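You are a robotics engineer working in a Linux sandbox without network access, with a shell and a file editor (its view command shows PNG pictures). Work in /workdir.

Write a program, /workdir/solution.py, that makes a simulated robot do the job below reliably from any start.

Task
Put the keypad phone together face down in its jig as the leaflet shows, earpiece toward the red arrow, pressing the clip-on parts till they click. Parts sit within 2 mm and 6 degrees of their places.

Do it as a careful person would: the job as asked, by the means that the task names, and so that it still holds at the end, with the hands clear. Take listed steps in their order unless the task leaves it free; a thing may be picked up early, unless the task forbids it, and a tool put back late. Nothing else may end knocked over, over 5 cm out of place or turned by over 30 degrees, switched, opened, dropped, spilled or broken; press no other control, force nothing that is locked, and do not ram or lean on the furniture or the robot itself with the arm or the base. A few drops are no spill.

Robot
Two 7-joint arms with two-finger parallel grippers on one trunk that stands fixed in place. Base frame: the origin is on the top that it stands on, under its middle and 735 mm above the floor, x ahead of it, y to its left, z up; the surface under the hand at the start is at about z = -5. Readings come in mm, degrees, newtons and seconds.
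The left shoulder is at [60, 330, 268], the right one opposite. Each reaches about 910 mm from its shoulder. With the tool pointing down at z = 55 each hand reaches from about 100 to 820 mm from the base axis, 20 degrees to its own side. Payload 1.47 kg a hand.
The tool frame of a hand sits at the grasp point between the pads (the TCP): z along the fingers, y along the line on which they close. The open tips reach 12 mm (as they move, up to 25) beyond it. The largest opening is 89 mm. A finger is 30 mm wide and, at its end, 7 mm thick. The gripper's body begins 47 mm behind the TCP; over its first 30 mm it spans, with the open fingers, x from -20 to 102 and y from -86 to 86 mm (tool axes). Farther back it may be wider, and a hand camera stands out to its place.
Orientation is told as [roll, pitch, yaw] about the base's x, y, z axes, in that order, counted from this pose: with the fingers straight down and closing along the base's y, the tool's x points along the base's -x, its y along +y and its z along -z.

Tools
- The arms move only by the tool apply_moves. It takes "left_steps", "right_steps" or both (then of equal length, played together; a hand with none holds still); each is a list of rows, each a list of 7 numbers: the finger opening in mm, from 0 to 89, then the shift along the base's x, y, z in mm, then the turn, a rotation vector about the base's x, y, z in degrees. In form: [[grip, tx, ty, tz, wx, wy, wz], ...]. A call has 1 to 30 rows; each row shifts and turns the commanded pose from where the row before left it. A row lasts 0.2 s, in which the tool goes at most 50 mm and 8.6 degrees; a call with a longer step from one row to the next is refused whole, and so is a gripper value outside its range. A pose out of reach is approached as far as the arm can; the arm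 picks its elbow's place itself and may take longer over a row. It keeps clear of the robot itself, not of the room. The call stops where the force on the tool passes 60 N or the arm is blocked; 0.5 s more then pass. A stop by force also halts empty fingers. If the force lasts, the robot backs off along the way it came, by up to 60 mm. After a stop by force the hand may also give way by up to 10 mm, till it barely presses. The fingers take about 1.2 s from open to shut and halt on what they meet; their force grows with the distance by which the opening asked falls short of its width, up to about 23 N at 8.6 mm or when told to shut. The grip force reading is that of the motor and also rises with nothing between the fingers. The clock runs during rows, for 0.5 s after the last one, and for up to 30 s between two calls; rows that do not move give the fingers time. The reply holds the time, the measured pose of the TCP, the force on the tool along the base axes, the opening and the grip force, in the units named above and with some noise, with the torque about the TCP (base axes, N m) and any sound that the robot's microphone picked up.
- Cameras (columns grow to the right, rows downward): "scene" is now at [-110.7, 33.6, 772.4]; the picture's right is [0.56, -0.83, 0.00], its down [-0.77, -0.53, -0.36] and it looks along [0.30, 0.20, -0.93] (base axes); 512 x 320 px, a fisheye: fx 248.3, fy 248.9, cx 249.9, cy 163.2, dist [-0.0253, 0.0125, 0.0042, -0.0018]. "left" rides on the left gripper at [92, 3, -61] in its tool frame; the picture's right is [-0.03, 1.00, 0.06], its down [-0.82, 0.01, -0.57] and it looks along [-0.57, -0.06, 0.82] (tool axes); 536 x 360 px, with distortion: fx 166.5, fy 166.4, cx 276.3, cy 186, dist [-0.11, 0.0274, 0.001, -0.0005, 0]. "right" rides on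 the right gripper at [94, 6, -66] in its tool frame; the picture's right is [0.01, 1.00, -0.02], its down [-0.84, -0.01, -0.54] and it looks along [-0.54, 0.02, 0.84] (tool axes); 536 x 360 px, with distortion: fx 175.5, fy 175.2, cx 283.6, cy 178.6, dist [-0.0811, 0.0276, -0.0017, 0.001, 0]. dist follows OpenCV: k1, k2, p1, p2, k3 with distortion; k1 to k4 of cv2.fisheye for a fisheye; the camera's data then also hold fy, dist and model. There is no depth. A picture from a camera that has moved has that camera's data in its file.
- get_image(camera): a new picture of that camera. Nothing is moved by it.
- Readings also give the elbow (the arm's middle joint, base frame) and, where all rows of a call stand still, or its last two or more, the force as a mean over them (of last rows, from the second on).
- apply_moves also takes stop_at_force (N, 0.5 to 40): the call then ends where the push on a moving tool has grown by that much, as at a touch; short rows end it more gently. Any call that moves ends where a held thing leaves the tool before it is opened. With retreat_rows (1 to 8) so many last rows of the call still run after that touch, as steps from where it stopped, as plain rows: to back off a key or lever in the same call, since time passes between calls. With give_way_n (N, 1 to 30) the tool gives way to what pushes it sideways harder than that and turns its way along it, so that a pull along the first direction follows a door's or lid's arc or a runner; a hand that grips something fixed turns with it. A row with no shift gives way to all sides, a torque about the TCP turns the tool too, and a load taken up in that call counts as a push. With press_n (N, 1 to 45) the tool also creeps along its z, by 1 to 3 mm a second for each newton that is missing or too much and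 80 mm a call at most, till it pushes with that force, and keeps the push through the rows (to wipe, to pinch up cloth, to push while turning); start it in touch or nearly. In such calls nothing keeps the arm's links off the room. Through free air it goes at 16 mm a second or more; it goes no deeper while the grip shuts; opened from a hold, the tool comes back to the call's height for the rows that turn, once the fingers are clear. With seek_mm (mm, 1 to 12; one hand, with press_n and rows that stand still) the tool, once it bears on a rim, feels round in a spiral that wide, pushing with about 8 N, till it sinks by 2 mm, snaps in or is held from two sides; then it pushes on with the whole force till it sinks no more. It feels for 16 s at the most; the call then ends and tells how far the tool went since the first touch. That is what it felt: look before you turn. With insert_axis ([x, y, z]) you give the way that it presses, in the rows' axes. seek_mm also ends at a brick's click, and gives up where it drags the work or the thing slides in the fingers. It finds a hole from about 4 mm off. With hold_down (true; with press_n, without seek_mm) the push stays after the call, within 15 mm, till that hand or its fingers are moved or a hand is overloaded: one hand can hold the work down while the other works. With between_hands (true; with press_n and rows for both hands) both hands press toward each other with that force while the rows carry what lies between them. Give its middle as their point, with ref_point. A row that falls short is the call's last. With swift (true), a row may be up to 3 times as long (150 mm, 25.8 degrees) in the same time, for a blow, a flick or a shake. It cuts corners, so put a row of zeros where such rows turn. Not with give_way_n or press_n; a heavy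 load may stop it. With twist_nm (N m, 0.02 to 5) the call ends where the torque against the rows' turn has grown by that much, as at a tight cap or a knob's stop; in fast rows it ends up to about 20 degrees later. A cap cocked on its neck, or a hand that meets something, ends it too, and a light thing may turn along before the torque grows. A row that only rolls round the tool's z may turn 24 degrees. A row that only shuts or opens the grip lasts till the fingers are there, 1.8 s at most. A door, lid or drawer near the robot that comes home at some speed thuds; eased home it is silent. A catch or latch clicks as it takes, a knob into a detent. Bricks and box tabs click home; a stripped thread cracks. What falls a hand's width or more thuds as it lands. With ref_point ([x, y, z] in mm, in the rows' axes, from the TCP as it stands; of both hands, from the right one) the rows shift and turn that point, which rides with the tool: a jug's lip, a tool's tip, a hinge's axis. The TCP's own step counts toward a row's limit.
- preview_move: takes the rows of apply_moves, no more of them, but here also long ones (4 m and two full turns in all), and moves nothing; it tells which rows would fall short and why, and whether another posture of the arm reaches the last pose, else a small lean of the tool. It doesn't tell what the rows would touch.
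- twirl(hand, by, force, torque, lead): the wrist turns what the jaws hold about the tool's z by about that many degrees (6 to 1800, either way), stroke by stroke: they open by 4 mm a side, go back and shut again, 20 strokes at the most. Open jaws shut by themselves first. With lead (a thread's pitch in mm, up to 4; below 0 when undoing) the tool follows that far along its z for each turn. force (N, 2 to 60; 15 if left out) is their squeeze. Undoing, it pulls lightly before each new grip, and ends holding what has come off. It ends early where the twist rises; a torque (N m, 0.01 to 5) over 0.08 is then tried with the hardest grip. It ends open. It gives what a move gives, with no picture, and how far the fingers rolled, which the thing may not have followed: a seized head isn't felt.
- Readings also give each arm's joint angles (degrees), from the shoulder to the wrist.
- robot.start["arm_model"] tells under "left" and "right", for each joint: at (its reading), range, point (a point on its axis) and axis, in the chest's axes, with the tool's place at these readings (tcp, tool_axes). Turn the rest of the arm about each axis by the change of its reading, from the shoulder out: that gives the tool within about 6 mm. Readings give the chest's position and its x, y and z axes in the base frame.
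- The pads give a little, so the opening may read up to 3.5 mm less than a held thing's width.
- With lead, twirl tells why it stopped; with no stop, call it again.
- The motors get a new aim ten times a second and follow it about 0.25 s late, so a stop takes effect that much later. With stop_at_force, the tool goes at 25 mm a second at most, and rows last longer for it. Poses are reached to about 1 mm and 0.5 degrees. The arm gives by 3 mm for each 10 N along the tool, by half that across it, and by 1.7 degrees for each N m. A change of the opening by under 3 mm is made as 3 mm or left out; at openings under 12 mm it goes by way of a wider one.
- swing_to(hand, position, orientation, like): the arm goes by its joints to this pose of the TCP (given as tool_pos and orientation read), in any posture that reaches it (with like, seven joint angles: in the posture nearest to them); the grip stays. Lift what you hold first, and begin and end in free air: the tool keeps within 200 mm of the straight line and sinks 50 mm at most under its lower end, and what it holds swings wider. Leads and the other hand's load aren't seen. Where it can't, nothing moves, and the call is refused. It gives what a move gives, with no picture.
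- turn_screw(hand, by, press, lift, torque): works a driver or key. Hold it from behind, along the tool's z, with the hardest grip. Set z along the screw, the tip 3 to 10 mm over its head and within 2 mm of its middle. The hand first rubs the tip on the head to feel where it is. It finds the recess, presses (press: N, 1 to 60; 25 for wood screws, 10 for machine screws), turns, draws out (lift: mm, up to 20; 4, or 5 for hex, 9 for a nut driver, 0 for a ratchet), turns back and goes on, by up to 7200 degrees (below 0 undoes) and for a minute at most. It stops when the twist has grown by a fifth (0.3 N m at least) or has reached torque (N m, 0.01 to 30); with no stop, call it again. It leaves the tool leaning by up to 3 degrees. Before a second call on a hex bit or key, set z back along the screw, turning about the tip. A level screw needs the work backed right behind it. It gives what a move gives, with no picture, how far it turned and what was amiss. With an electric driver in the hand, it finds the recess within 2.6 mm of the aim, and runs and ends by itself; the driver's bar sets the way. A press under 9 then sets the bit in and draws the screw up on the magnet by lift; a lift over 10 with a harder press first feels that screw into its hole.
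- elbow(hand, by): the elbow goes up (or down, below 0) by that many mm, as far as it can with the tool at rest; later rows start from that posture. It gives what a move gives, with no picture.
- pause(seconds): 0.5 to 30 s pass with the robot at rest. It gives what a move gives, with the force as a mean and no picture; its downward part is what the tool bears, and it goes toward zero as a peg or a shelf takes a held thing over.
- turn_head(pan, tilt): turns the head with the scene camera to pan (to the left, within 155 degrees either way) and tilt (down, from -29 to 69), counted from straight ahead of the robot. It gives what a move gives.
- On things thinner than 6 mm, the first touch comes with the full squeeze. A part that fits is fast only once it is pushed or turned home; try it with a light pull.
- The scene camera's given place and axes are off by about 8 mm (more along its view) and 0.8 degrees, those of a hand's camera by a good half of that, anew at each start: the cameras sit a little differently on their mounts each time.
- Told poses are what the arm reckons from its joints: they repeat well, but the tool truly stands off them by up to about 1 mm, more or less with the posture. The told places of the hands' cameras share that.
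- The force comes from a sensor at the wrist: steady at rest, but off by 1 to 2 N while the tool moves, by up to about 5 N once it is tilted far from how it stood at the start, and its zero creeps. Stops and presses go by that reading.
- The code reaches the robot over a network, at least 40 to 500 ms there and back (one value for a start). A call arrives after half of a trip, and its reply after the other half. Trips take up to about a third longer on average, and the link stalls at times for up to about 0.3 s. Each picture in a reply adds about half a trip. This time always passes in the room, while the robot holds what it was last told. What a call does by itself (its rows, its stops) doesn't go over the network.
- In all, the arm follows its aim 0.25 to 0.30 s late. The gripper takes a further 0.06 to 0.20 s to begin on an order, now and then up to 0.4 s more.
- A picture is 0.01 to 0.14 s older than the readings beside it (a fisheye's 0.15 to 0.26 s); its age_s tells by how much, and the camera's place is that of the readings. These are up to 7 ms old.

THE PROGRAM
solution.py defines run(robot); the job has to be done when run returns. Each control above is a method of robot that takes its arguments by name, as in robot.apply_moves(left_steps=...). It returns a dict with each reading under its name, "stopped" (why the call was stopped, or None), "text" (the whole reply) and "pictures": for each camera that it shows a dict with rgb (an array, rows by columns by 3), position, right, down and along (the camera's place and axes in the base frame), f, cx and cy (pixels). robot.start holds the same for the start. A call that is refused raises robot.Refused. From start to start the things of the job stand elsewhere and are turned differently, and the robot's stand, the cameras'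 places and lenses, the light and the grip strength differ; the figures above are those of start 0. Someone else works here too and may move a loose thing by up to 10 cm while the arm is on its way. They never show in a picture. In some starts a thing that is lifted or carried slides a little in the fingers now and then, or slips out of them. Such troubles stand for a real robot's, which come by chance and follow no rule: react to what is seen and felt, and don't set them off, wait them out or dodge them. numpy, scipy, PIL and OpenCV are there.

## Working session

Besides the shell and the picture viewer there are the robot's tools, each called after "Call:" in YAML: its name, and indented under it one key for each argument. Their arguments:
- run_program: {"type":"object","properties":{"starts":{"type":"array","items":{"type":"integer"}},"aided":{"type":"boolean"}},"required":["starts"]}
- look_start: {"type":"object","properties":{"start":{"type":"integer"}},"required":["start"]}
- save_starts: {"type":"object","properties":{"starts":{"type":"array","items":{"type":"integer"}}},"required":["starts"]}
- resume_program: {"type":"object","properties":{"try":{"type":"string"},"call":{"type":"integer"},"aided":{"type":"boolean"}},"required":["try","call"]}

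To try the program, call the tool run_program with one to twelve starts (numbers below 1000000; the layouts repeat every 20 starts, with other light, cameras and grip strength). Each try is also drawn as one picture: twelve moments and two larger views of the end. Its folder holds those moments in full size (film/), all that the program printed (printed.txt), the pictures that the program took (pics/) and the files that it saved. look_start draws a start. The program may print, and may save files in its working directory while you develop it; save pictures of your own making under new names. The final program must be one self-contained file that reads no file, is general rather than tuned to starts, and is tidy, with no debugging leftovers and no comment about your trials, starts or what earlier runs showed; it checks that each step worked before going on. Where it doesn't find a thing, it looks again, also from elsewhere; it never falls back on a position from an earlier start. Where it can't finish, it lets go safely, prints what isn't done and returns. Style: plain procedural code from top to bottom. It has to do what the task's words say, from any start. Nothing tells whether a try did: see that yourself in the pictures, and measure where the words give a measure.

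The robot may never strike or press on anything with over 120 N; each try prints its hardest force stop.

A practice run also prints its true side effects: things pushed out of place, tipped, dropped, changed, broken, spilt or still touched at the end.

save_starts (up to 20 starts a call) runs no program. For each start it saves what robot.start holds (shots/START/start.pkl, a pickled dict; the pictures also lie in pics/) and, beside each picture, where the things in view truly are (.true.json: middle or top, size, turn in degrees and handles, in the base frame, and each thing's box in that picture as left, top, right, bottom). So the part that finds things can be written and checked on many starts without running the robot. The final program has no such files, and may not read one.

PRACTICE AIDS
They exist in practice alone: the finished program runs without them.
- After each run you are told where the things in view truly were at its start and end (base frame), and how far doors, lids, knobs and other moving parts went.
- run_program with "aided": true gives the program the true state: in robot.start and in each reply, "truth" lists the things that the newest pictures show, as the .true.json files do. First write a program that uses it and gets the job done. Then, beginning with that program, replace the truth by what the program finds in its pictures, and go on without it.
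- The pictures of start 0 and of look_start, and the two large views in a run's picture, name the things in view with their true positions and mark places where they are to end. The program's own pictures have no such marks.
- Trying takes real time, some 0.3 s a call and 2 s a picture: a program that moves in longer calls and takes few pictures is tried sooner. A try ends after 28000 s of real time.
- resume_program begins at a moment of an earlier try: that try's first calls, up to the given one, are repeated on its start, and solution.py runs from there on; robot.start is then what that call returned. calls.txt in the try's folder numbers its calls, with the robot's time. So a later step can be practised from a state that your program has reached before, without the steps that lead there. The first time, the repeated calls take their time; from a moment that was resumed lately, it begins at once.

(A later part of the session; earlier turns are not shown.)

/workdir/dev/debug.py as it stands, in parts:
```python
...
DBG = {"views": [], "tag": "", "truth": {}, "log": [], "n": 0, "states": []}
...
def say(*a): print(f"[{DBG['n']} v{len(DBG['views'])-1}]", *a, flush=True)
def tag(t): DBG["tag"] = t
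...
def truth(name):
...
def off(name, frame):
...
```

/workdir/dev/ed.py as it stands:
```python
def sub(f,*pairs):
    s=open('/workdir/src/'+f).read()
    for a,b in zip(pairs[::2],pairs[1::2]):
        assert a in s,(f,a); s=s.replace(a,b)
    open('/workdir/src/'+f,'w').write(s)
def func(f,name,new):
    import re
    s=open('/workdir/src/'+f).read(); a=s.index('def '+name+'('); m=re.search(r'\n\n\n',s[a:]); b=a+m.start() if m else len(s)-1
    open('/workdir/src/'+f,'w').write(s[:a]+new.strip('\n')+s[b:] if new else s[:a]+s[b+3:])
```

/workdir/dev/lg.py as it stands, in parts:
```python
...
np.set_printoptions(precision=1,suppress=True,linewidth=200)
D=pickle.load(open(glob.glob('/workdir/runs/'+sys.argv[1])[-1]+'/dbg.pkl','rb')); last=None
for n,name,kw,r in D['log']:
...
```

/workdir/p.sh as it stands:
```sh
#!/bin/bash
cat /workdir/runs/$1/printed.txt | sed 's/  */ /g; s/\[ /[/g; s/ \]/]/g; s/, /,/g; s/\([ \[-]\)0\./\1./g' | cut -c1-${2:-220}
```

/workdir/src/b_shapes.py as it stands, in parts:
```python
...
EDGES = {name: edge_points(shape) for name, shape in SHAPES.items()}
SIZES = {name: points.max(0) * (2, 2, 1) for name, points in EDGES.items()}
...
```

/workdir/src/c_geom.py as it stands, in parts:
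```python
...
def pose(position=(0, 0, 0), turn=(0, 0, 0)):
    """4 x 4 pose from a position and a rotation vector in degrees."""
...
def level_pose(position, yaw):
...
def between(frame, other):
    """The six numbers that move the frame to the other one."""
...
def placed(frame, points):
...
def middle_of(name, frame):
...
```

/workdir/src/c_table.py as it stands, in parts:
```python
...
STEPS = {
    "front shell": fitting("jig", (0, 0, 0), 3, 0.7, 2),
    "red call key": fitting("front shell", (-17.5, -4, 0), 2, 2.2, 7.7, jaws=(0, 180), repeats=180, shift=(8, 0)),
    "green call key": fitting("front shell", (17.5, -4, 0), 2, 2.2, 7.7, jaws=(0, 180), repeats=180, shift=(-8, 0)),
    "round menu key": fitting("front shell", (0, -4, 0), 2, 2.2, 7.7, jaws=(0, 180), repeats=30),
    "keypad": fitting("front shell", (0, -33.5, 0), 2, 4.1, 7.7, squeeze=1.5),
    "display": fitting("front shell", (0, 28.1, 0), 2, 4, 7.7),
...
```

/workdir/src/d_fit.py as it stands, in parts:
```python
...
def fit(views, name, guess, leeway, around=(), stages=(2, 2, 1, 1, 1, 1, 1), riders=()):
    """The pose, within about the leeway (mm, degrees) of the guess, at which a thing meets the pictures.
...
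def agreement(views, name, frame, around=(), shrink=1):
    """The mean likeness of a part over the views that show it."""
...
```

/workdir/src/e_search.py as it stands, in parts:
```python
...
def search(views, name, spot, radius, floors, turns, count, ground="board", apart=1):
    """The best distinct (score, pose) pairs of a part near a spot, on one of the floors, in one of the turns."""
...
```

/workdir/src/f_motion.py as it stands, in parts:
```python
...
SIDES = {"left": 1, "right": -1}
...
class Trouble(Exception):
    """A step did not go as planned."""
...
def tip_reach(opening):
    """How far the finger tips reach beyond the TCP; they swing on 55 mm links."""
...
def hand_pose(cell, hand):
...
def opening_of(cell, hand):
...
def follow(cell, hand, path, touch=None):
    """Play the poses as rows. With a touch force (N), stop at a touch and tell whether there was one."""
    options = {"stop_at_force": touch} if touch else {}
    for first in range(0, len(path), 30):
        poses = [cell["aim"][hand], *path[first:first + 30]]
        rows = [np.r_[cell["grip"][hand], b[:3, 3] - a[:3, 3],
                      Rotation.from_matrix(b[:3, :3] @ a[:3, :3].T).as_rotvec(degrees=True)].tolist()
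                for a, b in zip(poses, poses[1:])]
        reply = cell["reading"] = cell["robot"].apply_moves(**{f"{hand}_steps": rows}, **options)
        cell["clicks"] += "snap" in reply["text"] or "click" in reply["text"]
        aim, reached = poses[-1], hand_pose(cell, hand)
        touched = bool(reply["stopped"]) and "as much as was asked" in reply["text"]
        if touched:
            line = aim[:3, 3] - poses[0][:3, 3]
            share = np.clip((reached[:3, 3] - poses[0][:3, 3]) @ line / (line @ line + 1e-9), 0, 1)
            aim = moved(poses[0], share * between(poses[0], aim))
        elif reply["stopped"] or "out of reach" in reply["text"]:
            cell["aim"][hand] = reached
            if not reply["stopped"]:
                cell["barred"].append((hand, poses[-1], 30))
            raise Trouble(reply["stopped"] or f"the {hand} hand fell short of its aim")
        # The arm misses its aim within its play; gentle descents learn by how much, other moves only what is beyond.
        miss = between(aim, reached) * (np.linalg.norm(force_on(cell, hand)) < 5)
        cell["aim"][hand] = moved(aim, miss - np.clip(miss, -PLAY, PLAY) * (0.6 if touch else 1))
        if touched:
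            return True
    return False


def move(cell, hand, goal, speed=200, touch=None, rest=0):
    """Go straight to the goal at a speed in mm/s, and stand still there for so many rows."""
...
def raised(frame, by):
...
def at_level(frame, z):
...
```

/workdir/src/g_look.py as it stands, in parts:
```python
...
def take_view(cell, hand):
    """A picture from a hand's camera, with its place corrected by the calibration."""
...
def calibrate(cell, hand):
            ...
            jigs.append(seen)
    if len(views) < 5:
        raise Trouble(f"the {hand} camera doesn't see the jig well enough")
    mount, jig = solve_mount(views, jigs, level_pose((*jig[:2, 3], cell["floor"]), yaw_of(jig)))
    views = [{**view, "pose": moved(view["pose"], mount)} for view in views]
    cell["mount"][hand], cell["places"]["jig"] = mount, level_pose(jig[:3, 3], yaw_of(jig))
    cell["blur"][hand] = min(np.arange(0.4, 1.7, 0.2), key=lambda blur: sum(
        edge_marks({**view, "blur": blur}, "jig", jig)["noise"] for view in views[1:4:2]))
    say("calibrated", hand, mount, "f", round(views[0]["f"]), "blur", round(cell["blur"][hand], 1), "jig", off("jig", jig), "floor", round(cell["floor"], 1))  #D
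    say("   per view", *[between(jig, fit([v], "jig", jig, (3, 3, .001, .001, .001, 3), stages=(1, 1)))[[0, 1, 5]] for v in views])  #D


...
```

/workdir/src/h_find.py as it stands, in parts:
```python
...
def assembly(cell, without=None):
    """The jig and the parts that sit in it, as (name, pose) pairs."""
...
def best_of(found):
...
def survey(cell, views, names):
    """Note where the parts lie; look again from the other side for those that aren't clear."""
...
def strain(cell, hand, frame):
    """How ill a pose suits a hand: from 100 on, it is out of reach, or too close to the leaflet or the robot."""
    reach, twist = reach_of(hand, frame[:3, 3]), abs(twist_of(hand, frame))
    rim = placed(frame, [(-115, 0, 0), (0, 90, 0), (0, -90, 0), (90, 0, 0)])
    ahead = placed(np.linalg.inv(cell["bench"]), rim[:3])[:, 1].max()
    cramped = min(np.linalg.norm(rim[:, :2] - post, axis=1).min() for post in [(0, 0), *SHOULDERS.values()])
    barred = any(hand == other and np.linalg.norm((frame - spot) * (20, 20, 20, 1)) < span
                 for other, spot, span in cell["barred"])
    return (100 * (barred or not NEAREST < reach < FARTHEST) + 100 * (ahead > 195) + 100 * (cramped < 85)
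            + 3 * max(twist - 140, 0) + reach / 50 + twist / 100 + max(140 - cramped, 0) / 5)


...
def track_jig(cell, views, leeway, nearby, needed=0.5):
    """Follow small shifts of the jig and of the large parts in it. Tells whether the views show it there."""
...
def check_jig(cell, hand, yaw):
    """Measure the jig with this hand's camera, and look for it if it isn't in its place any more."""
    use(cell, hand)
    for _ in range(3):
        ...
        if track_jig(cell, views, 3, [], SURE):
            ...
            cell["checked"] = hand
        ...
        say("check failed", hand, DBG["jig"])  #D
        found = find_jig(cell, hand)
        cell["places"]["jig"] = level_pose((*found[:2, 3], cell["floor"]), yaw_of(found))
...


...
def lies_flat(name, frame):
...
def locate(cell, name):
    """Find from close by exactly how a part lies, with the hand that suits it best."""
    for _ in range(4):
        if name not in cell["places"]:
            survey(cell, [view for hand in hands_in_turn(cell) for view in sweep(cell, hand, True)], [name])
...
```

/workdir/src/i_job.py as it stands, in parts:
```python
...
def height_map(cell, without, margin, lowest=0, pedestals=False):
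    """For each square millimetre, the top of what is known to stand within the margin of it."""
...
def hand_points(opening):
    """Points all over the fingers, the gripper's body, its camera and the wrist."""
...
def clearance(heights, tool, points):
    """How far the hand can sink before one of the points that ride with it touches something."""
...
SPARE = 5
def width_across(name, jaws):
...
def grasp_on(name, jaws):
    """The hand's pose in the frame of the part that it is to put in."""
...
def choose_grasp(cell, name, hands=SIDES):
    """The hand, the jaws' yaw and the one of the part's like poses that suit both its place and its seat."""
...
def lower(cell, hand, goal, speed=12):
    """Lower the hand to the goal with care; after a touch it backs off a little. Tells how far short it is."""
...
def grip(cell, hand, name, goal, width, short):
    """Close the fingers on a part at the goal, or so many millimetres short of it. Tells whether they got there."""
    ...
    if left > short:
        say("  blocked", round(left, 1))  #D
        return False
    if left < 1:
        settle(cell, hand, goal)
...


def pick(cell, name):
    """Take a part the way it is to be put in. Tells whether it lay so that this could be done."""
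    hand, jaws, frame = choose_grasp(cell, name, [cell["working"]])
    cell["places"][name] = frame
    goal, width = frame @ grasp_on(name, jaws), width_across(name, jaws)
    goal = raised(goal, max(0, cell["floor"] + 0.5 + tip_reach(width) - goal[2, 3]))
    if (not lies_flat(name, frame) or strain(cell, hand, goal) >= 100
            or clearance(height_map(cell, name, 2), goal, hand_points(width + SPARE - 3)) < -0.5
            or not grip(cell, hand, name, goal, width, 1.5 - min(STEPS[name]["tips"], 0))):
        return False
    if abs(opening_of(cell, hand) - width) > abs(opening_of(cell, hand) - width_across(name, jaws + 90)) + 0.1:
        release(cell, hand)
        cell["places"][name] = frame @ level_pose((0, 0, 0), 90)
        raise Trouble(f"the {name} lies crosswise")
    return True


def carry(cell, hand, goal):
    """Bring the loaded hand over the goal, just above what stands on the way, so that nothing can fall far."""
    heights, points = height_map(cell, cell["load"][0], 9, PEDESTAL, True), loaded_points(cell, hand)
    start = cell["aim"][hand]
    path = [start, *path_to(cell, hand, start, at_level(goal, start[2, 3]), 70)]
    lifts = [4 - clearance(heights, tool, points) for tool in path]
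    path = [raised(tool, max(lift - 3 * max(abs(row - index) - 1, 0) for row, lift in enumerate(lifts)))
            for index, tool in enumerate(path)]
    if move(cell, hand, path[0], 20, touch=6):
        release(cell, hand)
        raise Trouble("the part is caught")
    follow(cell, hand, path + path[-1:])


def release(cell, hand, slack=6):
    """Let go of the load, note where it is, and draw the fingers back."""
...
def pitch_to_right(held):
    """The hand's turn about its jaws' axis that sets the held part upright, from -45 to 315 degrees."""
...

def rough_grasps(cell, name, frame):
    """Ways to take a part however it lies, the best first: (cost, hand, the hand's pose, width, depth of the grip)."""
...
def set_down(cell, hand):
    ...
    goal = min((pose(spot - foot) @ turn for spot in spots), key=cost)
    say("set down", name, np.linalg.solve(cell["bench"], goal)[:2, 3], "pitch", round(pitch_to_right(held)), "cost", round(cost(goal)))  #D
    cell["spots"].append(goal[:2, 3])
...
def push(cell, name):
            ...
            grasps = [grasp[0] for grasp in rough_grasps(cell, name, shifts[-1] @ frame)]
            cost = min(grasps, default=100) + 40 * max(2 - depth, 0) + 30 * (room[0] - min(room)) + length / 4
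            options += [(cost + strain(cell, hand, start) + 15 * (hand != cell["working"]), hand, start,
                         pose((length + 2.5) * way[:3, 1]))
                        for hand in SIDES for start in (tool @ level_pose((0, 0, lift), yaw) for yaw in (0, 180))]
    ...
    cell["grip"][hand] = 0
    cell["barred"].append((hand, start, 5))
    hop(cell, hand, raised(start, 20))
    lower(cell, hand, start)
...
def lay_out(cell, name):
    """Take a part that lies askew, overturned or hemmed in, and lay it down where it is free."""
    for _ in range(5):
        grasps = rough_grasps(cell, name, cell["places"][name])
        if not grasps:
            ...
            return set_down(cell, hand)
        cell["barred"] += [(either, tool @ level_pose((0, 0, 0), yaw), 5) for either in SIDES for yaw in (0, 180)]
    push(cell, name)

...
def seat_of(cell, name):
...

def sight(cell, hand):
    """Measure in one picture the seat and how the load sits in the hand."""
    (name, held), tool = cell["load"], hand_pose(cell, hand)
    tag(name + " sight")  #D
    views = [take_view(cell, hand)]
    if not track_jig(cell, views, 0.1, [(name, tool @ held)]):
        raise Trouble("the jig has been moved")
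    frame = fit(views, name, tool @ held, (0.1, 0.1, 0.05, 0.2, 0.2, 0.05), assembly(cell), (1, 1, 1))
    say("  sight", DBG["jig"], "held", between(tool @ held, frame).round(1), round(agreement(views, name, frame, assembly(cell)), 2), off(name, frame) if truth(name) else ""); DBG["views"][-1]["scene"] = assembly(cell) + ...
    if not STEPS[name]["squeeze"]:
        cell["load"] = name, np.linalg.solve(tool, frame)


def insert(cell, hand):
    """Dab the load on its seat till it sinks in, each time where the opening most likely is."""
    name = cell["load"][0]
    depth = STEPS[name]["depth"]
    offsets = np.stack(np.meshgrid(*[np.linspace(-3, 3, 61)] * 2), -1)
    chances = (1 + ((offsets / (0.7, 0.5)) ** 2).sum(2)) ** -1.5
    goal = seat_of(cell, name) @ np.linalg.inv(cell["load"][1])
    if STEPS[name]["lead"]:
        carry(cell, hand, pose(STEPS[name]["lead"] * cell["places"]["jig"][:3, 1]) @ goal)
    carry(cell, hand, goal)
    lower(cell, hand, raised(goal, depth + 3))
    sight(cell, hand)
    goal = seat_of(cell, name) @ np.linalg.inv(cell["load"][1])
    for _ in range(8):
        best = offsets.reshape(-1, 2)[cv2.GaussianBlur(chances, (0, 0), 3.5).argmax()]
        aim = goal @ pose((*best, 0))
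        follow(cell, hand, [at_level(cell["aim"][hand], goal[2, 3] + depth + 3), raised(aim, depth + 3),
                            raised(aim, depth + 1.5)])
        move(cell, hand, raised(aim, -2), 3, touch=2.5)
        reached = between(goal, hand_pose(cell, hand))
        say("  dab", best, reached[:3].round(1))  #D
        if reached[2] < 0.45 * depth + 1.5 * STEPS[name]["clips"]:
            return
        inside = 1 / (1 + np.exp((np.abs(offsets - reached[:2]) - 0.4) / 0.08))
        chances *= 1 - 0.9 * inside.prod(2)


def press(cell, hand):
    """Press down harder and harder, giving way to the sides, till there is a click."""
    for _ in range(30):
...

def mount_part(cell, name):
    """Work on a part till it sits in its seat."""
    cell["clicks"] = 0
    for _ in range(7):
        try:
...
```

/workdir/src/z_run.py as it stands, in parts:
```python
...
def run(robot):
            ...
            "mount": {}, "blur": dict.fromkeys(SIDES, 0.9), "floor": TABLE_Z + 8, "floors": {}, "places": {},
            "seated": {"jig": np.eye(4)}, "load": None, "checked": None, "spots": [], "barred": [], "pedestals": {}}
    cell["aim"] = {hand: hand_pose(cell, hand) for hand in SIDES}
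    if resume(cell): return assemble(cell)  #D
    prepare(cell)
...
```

View /workdir/pics/a.png

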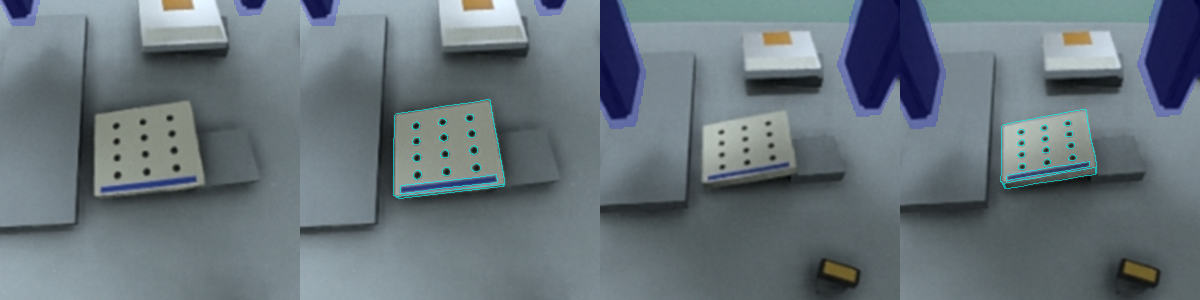

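```bash
cd /workdir && cat > /tmp/e.py <<'EOF'
exec(open('/workdir/dev/ed.py').read())
sub('c_table.py','2, 4.1, 7.7, squeeze=1.5','2, 1.5, 7.7, squeeze=1')
sub('f_motion.py','cell["barred"].append((hand, poses[-1], 30))','cell["barred"].append((hand, poses[-1]))')
sub('h_find.py','''    barred = any(hand == other and np.linalg.norm((frame - spot) * (20, 20, 20, 1)) < span
                 for other, spot, span in cell["barred"])''','''    barred = any(hand == other and np.linalg.norm((frame - spot) * (30, 30, 30, 1)) < 30
                 for other, spot in cell["barred"])''')
sub('z_run.py','"barred": [],','"barred": [], "bumps": [],')
func('i_job.py','pick','''
def pick(cell, name):
    """Take a part the way it is to be put in. Tells whether it lay so that this could be done."""
    hand, jaws, frame = choose_grasp(cell, name, [cell["working"]])
    cell["places"][name] = frame
    goal, width = frame @ grasp_on(name, jaws), width_across(name, jaws)
    lift = max(0, 0.3 - clearance(height_map(cell, name, 2), goal, hand_points(width + SPARE - 3)))
    side = EDGES[name][EDGES[name][:, 0] > SIZES[name][0] / 2 - 0.5, 2].max()
    depth = side - STEPS[name]["tips"] - lift
    if (not lies_flat(name, frame) or strain(cell, hand, goal) >= 100 or depth < min(2.4, 0.7 * side)
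            or not grip(cell, hand, name, raised(goal, lift), width, max(depth - 2, 0.8))):
        return False
    if abs(opening_of(cell, hand) - width) > abs(opening_of(cell, hand) - width_across(name, jaws + 90)) + 0.1:
        release(cell, hand)
        cell["places"][name] = frame @ level_pose((0, 0, 0), 90)
        raise Trouble(f"the {name} lies crosswise")
    return True


def lift_load(cell, hand, goal):
    """Raise the load with care, and let go of it if it doesn't come freely."""
    if move(cell, hand, goal, 20, touch=6):
        release(cell, hand)
        raise Trouble("the part is caught")
''')
sub('i_job.py','''    if move(cell, hand, path[0], 20, touch=6):
        release(cell, hand)
        raise Trouble("the part is caught")
''','''    lift_load(cell, hand, path[0])
''','''        say("  blocked", round(left, 1))  #D
''','''        say("  blocked", round(left, 1))  #D
        cell["bumps"].append(goal)
''','''    cell["barred"].append((hand, start, 5))\n''','''    cell["bumps"].append(start)\n''',
'''        cell["barred"] += [(either, tool @ level_pose((0, 0, 0), yaw), 5) for either in SIDES for yaw in (0, 180)]\n''','',
'''+ 30 * (room[0] - min(room)) + length / 4
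''','''+ 30 * (room[0] - min(room))
            cost += length / 4 + misgiving(cell, tool)
''','''    for _ in range(5):
        grasps''','''    for _ in range(4):
        grasps''','for _ in range(7):','for _ in range(12):')
func('i_job.py','rough_grasps','''
def misgiving(cell, tool):
    """What speaks against a pose of the hand that is like others at which the fingers met something."""
    return sum(40 * (bump[:3, 1] @ tool[:3, 1]) ** 2 * np.exp(-np.linalg.norm(bump[:3, 3] - tool[:3, 3]) / 25)
               for bump in cell["bumps"])


def rough_grasps(cell, name, frame):
    """Ways to take a part however it lies, the best first: (cost, hand, the hand's pose, width, depth of the grip)."""
    heights, options = height_map(cell, name, 2), []
    crowded = [height_map(cell, name, margin, pedestals=True) for margin in (2, 8)]
    for turn in range(0, 360, min(STEPS[name]["repeats"], 90)):
        axis = (frame @ level_pose((0, 0, 0), turn))[:3, 0]
        width = np.ptp(placed(frame, EDGES[name]) @ axis)
        if width > 70 or abs(axis[2]) > 0.65:
            continue
        over = (level_pose(middle_of(name, frame), np.degrees(np.arctan2(-axis[0], axis[1])))
                @ pose(turn=(np.degrees(np.arcsin(axis[2])), 0, 0)))
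        pitch = pitch_to_right(np.linalg.solve(over, frame))
        over = over @ pose(turn=(0, -10 * (pitch > 135), 0))
        body, fingers = placed(np.linalg.solve(over, frame), EDGES[name]), hand_points(width + SPARE - 3)
        body = body[abs(body[:, 1]) > width / 2 - 1]
        for shift in np.linspace(-1, 1, 9) * (body[:, 0].max() + 7) * (0.3 if STEPS[name]["squeeze"] else 1):
            sides = body[abs(body[:, 0] - shift) < 14, 2]
            depth = max(np.ptp(sides), 3) + 1
            tool = over @ pose((shift, 0, sides.max() - depth + tip_reach(width)))
            lift = max(0, 0.4 - clearance(heights, tool, fingers))
            tool, depth = tool @ pose((0, 0, lift)), depth - lift
            cost = (8 * max(3 - depth, 0) + 100 * (depth < min(2, 0.7 * np.ptp(sides))) + 15 * abs(axis[2])
                    + abs(shift + 10 * (pitch > 45)) / 4 + 30 * (pitch > 225) + misgiving(cell, tool)
                    + sum(12 * (clearance(crowd, tool, fingers) < -2.5) for crowd in crowded))
            options += [(cost + strain(cell, hand, tool) + 15 * (hand != cell["working"]), hand, tool, width, depth)
                        for hand in SIDES]
    return sorted((option for option in options if option[0] < 100), key=lambda option: option[0])
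''')
func('i_job.py','sight','''
def sight(cell, hand):
    """Measure in one picture the seat and how the load sits in the hand."""
    (name, held), tool = cell["load"], hand_pose(cell, hand)
    tag(name + " sight")  #D
    views = [take_view(cell, hand)]
    if not track_jig(cell, views, 0.1, [(name, tool @ held)]):
        raise Trouble("the jig has been moved")
    firm = fit(views, name, tool @ held, (0.1, 0.1, 0.05, 0.2, 0.2, 0.05), assembly(cell), (1, 1, 1))
    slid = fit(views, name, firm, (3, 3, 3, 3, 3, 0.1), assembly(cell), (3, 2, 2, 1, 1, 1))
    scores = [agreement(views, name, frame, assembly(cell)) for frame in (firm, slid)]
    _, frame = best_of([(0.45, tool @ held), (scores[0], firm), (scores[1] - 0.12, slid)])
    say("  sight", DBG["jig"], "held", between(tool @ held, firm).round(1), np.array(scores), f"SLID {between(tool @ held, slid).round(1)}" if frame is slid else "", off(name, frame) if truth(name) else ""); DBG["views"][-1]["scene"] = assembly(cell) + [(name, frame)]  #D
    cell["load"] = name, np.linalg.solve(tool, frame)
''')
func('i_job.py','insert','''
def insert(cell, hand):
    """Dab the load on its seat till it sinks in, each time where the opening most likely is."""
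    name, held = cell["load"]
    step, goal = STEPS[name], seat_of(cell, name) @ np.linalg.inv(held)
    if np.linalg.norm(between(cell["aim"][hand], goal)) < 7:
        lift_load(cell, hand, at_level(cell["aim"][hand], goal[2, 3] + step["depth"] + 3))
    else:
        for lead in sorted({step["lead"], 0}, reverse=True):
            carry(cell, hand, pose(lead * cell["places"]["jig"][:3, 1]) @ goal)
        lower(cell, hand, raised(goal, step["depth"] + 3))
    sight(cell, hand)
    goal = seat_of(cell, name) @ np.linalg.inv(cell["load"][1])
    # Clips, or fingers that land on the shell's rim, stop a part short: then only the aim tells that it is right.
    stop = max(1.5 * step["clips"], -clearance(height_map(cell, name, 1), goal, hand_points(opening_of(cell, hand) + 2)))
    offsets = np.stack(np.meshgrid(*[np.linspace(-3, 3, 61)] * 2), -1)
    chances = (1 + ((offsets / (0.7, 0.5)) ** 2).sum(2)) ** -1.5
    for _ in range(8):
        best = offsets.reshape(-1, 2)[cv2.GaussianBlur(chances, (0, 0), 3.5).argmax()]
        aim = raised(goal @ pose((*best, 0)), step["depth"] + 3)
        follow(cell, hand, [raised(cell["aim"][hand], 2), at_level(aim, max(aim[2, 3], cell["aim"][hand][2, 3] + 1))])
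        move(cell, hand, at_level(aim, goal[2, 3] - 2), 3, touch=2.5)
        reached = between(goal, hand_pose(cell, hand))
        say("  dab", best, reached[:3].round(1), round(stop, 1))  #D
        if reached[2] < 0.45 * step["depth"] or (reached[2] < stop + 0.8 and np.abs(reached[:2]).max() < 0.4):
            return
        inside = 1 / (1 + np.exp((np.abs(offsets - reached[:2]) - 0.4) / 0.08))
        chances *= 1 - 0.9 * inside.prod(2) * (reached[2] > stop + 0.8)
''')
EOF
python3 /tmp/e.py; ./build.sh dev
```

```text
1513 solution.py
```

Call:
run_program:
  starts: [40,41,42]
  aided: true

```text
start 40: the program ran to its end; ended at 1523 s after 993 calls; force stops 0; side effects: the hand isn't clear of kp battery; picture: runs/024_start40/film.png
truly, at the start (base frame, mm): front shell middle [300.0, 143.0, 17.0], turned 91.0 degrees; display middle [258.0, 249.0, 15.0], turned 103.0 degrees; keypad middle [333.0, 228.0, 15.0], turned -92.0 degrees; round menu key middle [267.0, 308.0, 15.0], turned -97.0 degrees; green call key middle [322.0, 301.0, 15.0], turned -97.0 degrees; red call key middle [376.0, 295.0, 15.0], turned -97.0 degrees; earpiece middle [398.0, 221.0, 14.0], turned -97.0 degrees; green circuit board middle [258.0, -82.0, 13.0], turned -94.0 degrees; camera middle [378.0, -90.0, 14.0], turned 65.0 degrees; ringer speaker middle [387.0, -163.0, 14.0], turned 68.0 degrees; rear frame middle [250.0, -169.0, 18.0], turned 83.0 degrees; small battery middle [368.0, -246.0, 15.0], turned 7.0 degrees; orange back cover middle [231.0, -251.0, 16.0], turned -96.0 degrees; keypad phone leaflet middle [584.0, -23.0, 128.0], turned -96.0 degrees; phone jig middle [314.0, 25.0, 13.0], turned -97.0 degrees; keypad phone parts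 board middle [319.0, 25.0, 7.0], turned -97.0 degrees
truly, at the end (base frame, mm): front shell middle [313.0, 25.0, 25.0], turned -97.0 degrees; display middle [341.0, 22.0, 23.0], turned -97.0 degrees; keypad middle [280.0, 29.0, 23.0], turned -97.0 degrees; round menu key middle [309.0, 26.0, 23.0], turned -89.0 degrees; green call key middle [307.0, 8.0, 23.0], turned -97.0 degrees; red call key middle [311.0, 43.0, 23.0], turned -97.0 degrees; green circuit board middle [314.0, 25.0, 29.0], turned -97.0 degrees; camera middle [358.0, 20.0, 32.0], turned 84.0 degrees; ringer speaker middle [272.0, 30.0, 32.0], turned 83.0 degrees; rear frame middle [313.0, 25.0, 31.0], turned -97.0 degrees; small battery middle [315.0, 25.0, 37.0], turned -97.0 degrees; orange back cover middle [231.0, -251.0, 16.0], turned -96.0 degrees; phone jig middle [314.0, 26.0, 13.0], turned -97.0 degrees; keypad phone parts board middle [319.0, 25.0, 7.0], turned -97.0 degrees; keypad phone leaflet middle [584.0, -23.0, 128.0], turned -96.0 degrees
                                                                                                                                                                                                                                                                                                                                                                                                                                                                                                                                                                                                                                                                                                                                                                                                                                                                                                                                                                                                                                                                                                                                                                                                                                                                                                                                                                                                     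                                                                                                                                                                                                                                                                                                                                                                                                                                                                                                                                                                                                                                                                                                                                                                                                                                                                                                                                                                                                                                                                                                                                                                    real 3057 cpu 83 views 133

start 41: the program ran to its end; ended at 1320 s after 848 calls; force stops 0; side effects: the hand isn't clear of kp frame; picture: runs/024_start41/film.png
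truly, at the start (base frame, mm): front shell middle [281.0, 60.0, 16.0], turned 97.0 degrees; display middle [220.0, 140.0, 14.0], turned -81.0 degrees; keypad middle [297.0, 161.0, 14.0], turned -80.0 degrees; round menu key middle [216.0, 225.0, 14.0], turned -85.0 degrees; green call key middle [270.0, 230.0, 14.0], turned -85.0 degrees; red call key middle [325.0, 235.0, 14.0], turned -85.0 degrees; earpiece middle [359.0, 169.0, 13.0], turned 76.0 degrees; green circuit board middle [290.0, -151.0, 13.0], turned -95.0 degrees; camera middle [411.0, -135.0, 14.0], turned 96.0 degrees; ringer speaker middle [426.0, -201.0, 13.0], turned -80.0 degrees; rear frame middle [287.0, -246.0, 17.0], turned 91.0 degrees; small battery middle [437.0, -296.0, 14.0], turned -149.0 degrees; orange back cover middle [292.0, -329.0, 15.0], turned 91.0 degrees; keypad phone leaflet middle [587.0, 9.0, 122.0], turned -84.0 degrees; phone jig middle [321.0, -41.0, 12.0], turned -85.0 degrees; keypad phone parts board middle [326.0, -41.0, 6.0], turned -85.0 degrees
truly, at the end (base frame, mm): front shell middle [321.0, -42.0, 24.0], turned -85.0 degrees; green circuit board middle [321.0, -43.0, 28.0], turned -85.0 degrees; camera middle [366.0, -38.0, 32.0], turned -85.0 degrees; ringer speaker middle [279.0, -47.0, 31.0], turned 94.0 degrees; rear frame middle [321.0, -42.0, 30.0], turned -85.0 degrees; small battery middle [323.0, -42.0, 36.0], turned -85.0 degrees; orange back cover middle [293.0, -329.0, 15.0], turned 91.0 degrees; phone jig middle [322.0, -42.0, 12.0], turned -85.0 degrees; keypad phone parts board middle [326.0, -41.0, 6.0], turned -85.0 degrees; keypad phone leaflet middle [587.0, 9.0, 122.0], turned -84.0 degrees
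                                                                                                                                                                                                                                                                                                                                                                                                                                                                                                                                                                                                                                                                                                                                                                                                                                                                                                                                                                                                                                                                                                                                                                                                                                                                                                                                                                                                                                                                                                                                                                                                                                                                                                                                                                                                                                                                                                                                                                                                                                                                                                                                                                                                                                                                                                                                                                                                                                                                                                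                                                                         real 2398 cpu 88 views 123

start 42: the program ran to its end; ended at 1019 s after 598 calls; force stops 0; side effects: none; picture: runs/024_start42/film.png
truly, at the start (base frame, mm): front shell middle [280.0, 120.0, 13.0], turned 98.0 degrees; display middle [234.0, 200.0, 12.0], turned 90.0 degrees; keypad middle [298.0, 221.0, 12.0], turned -79.0 degrees; round menu key middle [216.0, 284.0, 12.0], turned -84.0 degrees; green call key middle [271.0, 290.0, 12.0], turned -84.0 degrees; red call key middle [325.0, 296.0, 12.0], turned -84.0 degrees; earpiece middle [362.0, 226.0, 11.0], turned 114.0 degrees; green circuit board middle [296.0, -98.0, 10.0], turned -102.0 degrees; camera middle [414.0, -78.0, 11.0], turned 107.0 degrees; ringer speaker middle [434.0, -145.0, 11.0], turned -76.0 degrees; rear frame middle [318.0, -185.0, 14.0], turned 102.0 degrees; small battery middle [443.0, -234.0, 11.0], turned -167.0 degrees; orange back cover middle [317.0, -272.0, 12.0], turned 96.0 degrees; keypad phone leaflet middle [598.0, 69.0, 121.0], turned -84.0 degrees; phone jig middle [325.0, 19.0, 9.0], turned -84.0 degrees; keypad phone parts board middle [330.0, 20.0, 3.0], turned -84.0 degrees
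truly, at the end (base frame, mm): front shell middle [326.0, 20.0, 21.0], turned -84.0 degrees; rear frame middle [326.0, 20.0, 27.0], turned -84.0 degrees; small battery middle [444.0, -235.0, 11.0], turned -167.0 degrees; orange back cover middle [317.0, -272.0, 12.0], turned 96.0 degrees; keypad phone parts board middle [330.0, 20.0, 3.0], turned -84.0 degrees; phone jig middle [326.0, 19.0, 9.0], turned -84.0 degrees; keypad phone leaflet middle [598.0, 69.0, 121.0], turned -84.0 degrees
                                                                                                                                                                                                                                                                                                                                                                                                                                                                                                                                                                                                                                                                                                                                                                                                                                                                                                                                                                                                                                                                                                                                                                                                                                                                                                                                                                                                                                                                                                                                                                                                                                                                                                                                                                                                                                                                                                                                                                             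                                                                                                                                                                                                                                                                                                                                                                                                                                                                                                                                                                                             real 1311 cpu 98 views 93
```

```bash
cd /workdir && cat > dev/sum.py <<'EOF'
# sum.py RUN [width] [from-part]: one line per part
import sys,re,glob
W=int(sys.argv[2]) if len(sys.argv)>2 else 260
for d in sorted(glob.glob('/workdir/runs/'+sys.argv[1])):
    out=[d.split('/')[-1]+' ']
    for l in open(d+'/printed.txt'):
        l=re.sub(r' +',' ',l.strip()); m=re.match(r'\[(\d+) v(-?\d+)\] ?(.*)',l); b=m.group(3) if m else l
        b=re.sub(r'(?<![\d])0\.','.',b.replace('[ ','[').replace(' ]',']')); A=re.findall(r'\[([^\]]*)\]',b)
        if b.startswith('=='): out.append(f'{m.group(1)} v{m.group(2)} {b[3:9]}: ')
        elif b.startswith('locate'): q=re.search(r'(left|right) (\S+)',b); out[-1]+=q.group(1)[0].upper()+q.group(2)+' '
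        elif b.startswith('grip'): out[-1]+='g '
        elif b.startswith('sight'): out[-1]+='s('+b.split()[2]+' '+A[2].split()[0]+(' SLID '+A[3] if 'SLID' in b else '')+') '
        elif b.startswith('dab'): out[-1]+='d'+A[1].split()[2]+' '
        elif b.startswith('pat'): out[-1]+='p'+A[0].split()[2]+' '
        elif b.startswith('press'): out[-1]+='F'+A[0].split()[2]+' '
        elif b.startswith('SOUND'): out[-1]+=b.split('heard: ')[-1].upper()+' '
        elif b.startswith('check'): out[-1]+='CHECKFAIL ' if 'failed' in b else 'c '
        elif b.startswith('survey'): out[-1]+='survey('+','.join(p.strip() for p in b[7:].split(',') if p.strip() and ('[' in p or float(re.search(r' (-?\d?\.\d+)',p).group(1))<.8 or b.count(',')<3))+') '
        elif b.startswith(('sits','near','per view','find_jig','calibrated')): pass
        elif 'left the tool' in b: out[-1]+='SLIP '
        elif b.startswith('lay out'): out[-1]+='lay('+' '.join(re.findall(r'-?[\d.]+',b))+') '
        elif b.startswith('set down'): out[-1]+='setdown('+b.split('pitch ')[1]+') '
        elif b.startswith(('File','try:','assemble','mount_part','raise','Traceback','if resume')): pass
        else: out[-1]+='<'+b[:90]+'> '
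    if len(sys.argv)>3: out=out[:1]+[o for o in out[1:] if len(o)>int(sys.argv[3]) or o is out[-1]]
    for o in out: print(o if len(o)<=W else o[:W-70]+' ... '+o[-70:])
EOF
python3 dev/sum.py '024*'
```

```text
024_start40 survey() 
64 v21 front : c L.85 g s(.95 .88) d2.8 d3.4 d.1 L.99 p. 
103 v28 red ca: L.87 g s(.93 .79) d.1 L.88 p-.3 
136 v33 green : L.89 g s(.91 .4) d.1 L.87 p-.3 
167 v38 round : c R.89 g s(.90 .75) d.2 R.97 p-.1 
205 v45 keypad: c L.96 g s(.96 .93) d2.8 d2.9 L.88 p-.2 
245 v52 displa: c R.84 g s(.93 .8) d.7 R.91 p.1 
285 v59 earpie: R.9 lay(14 16 6.9 2) g setdown(-5 cost 16) R.91 lay(13 16 5.6 0) g setdown(-6 cost 15) R.91 lay(12 16 5.7 0) g setdown(-5 cost 20) R.91 g s(.80 .84) d.8 R.9 p.5 
380 v70 circui: R.79 g s(.92 .75) d3.3 d.8 R.78 p.2 
411 v75 ringer: R.98 g SLIP c R.98 <blocked 4.5> lay(8 14 4.9 0) g setdown(0 cost 23) R.98 g s(.92 .85) d1.7 R.87 p1.7 SNAP F11.6 p.6 
494 v86 camera: R.95 g s(.90 .91) d2.6 d3. d2.9 d3. d2.8 d2.9 d2.9 d2.8 R.94 p2.2 SNAP F8.2 p.9 
541 v91 rear f: R.79 g s(.85 .93) d2.2 R.95 p2.3 SNAP F18. p1.1 
581 v96 batter: R.93 g s(.89 .76) d6.3 d6.1 d3.7 d6.5 d3.5 d3.7 d6.5 d6.5 R.75 p2.8 g s(.89 .76) d3.2 d7.1 d3.3 d3.2 d6.4 d3.2 d6.2 d6.5 R.78 p2.9 g s(.89 .75) d3.2 d5.9 d3.1 d6.9 d3.1 d6.6  ... .Trouble: the battery isn't in its seat> <real 3057 cpu 83 views 133> 
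024_start41 survey(circuit .79) 
64 v21 front : c L.73 g s(.94 .9) d3.3 d.5 L.98 p.1 
99 v28 red ca: L.9 g s(.86 .75) d1.1 d.3 L.88 p-.1 
132 v33 green : L.87 g s(.77 .37) d.7 L.82 p-.2 
163 v38 round : c R.92 g s(.91 .65) d.4 R.97 p-.1 
199 v45 keypad: R.97 g s(.96 .93) d3. d3. R.92 p. 
236 v50 displa: R.89 g s(.89 .85) d.4 R.81 p.2 
273 v55 earpie: c L.92 g s(.83 .87) d.2 L.92 p.3 
313 v62 circui: L.79 g s(.88 .77) d.2 L.79 p.1 
342 v67 ringer: L.97 g s(.96 .66) d1.2 L.89 p1.5 SNAP F20.8 p.5 
380 v72 camera: L.97 g s(.90 .88) d1.6 L.91 p1.8 SNAP F4.4 p.5 
414 v77 rear f: c R.77 g s(.84 .9) d5.1 d2.1 R.96 p2.3 SNAP F35.8 p1.1 
472 v84 batter: R.97 g s(.89 .73) d2.6 d2.7 d2.7 d2.9 d2.7 d6.7 d2.7 d6.4 R.81 g s(.89 .73) d7.1 d3.6 d3.4 d6.9 d6.6 d6.8 d3.5 d6.6 R.79 p2.8 g s(.89 .75) d6.3 d6.8 d6.9 d2.8 d2.8 d6.4 d6.3  ... .Trouble: the battery isn't in its seat> <real 2398 cpu 88 views 123> 
024_start42 survey(round m .77) 
63 v21 front : c L.81 g s(.90 .91) d.1 L.98 p.4 
104 v28 red ca: L.94 g s(.88 .84) d.3 L.93 p-.1 
145 v33 green : c R.94 g s(.83 .35 SLID 1. -.5 -1.2 .7 -5.5 .) d2.3 d1.1 d2.6 d2.1 d2.5 d1.2 d2.3 d2.3 R.86 lay(9 12 5.0 1) g setdown(-12 cost 18) R.96 g s(.82 .68) d-. R.88 p-.1 
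245 v45 round : R.86 lay(23 19 6.5 4) g setdown(2 cost 23) R.91 g s(.89 .73) d.3 R.97 p. 
300 v52 keypad: R.95 g s(.95 .93) d3. d2.8 d3. d3. d2.9 d2.9 R.91 p.1 
343 v57 displa: R.85 g s(.88 .75) d.5 R.81 p.1 
374 v62 earpie: R.92 g s(.78 .67) d.9 R.82 p.2 
407 v67 circui: R.79 g s(.85 .73) d3.8 d3.8 d.9 R.7 R.7 p.7 
448 v74 ringer: c L.98 g s(.95 .74) d1.9 L.89 p1.8 SNAP F36.5 p.6 
500 v81 camera: L.94 g s(.90 .89) d1.6 L.88 p2. SNAP F10.9 p.7 
546 v86 rear f: L.94 g s(.84 .87) d4.6 d2.1 L.86 p2.1 SNAP F11.9 p1. 
582 v91 batter: <battery: the left hand fell short of its aim> <battery: the left hand fell short of its aim> <battery: the left hand fell short of its aim> <battery: the left hand fell shor ... >.Trouble: the battery isn't in its seat> <real 1311 cpu 98 views 93> 
```

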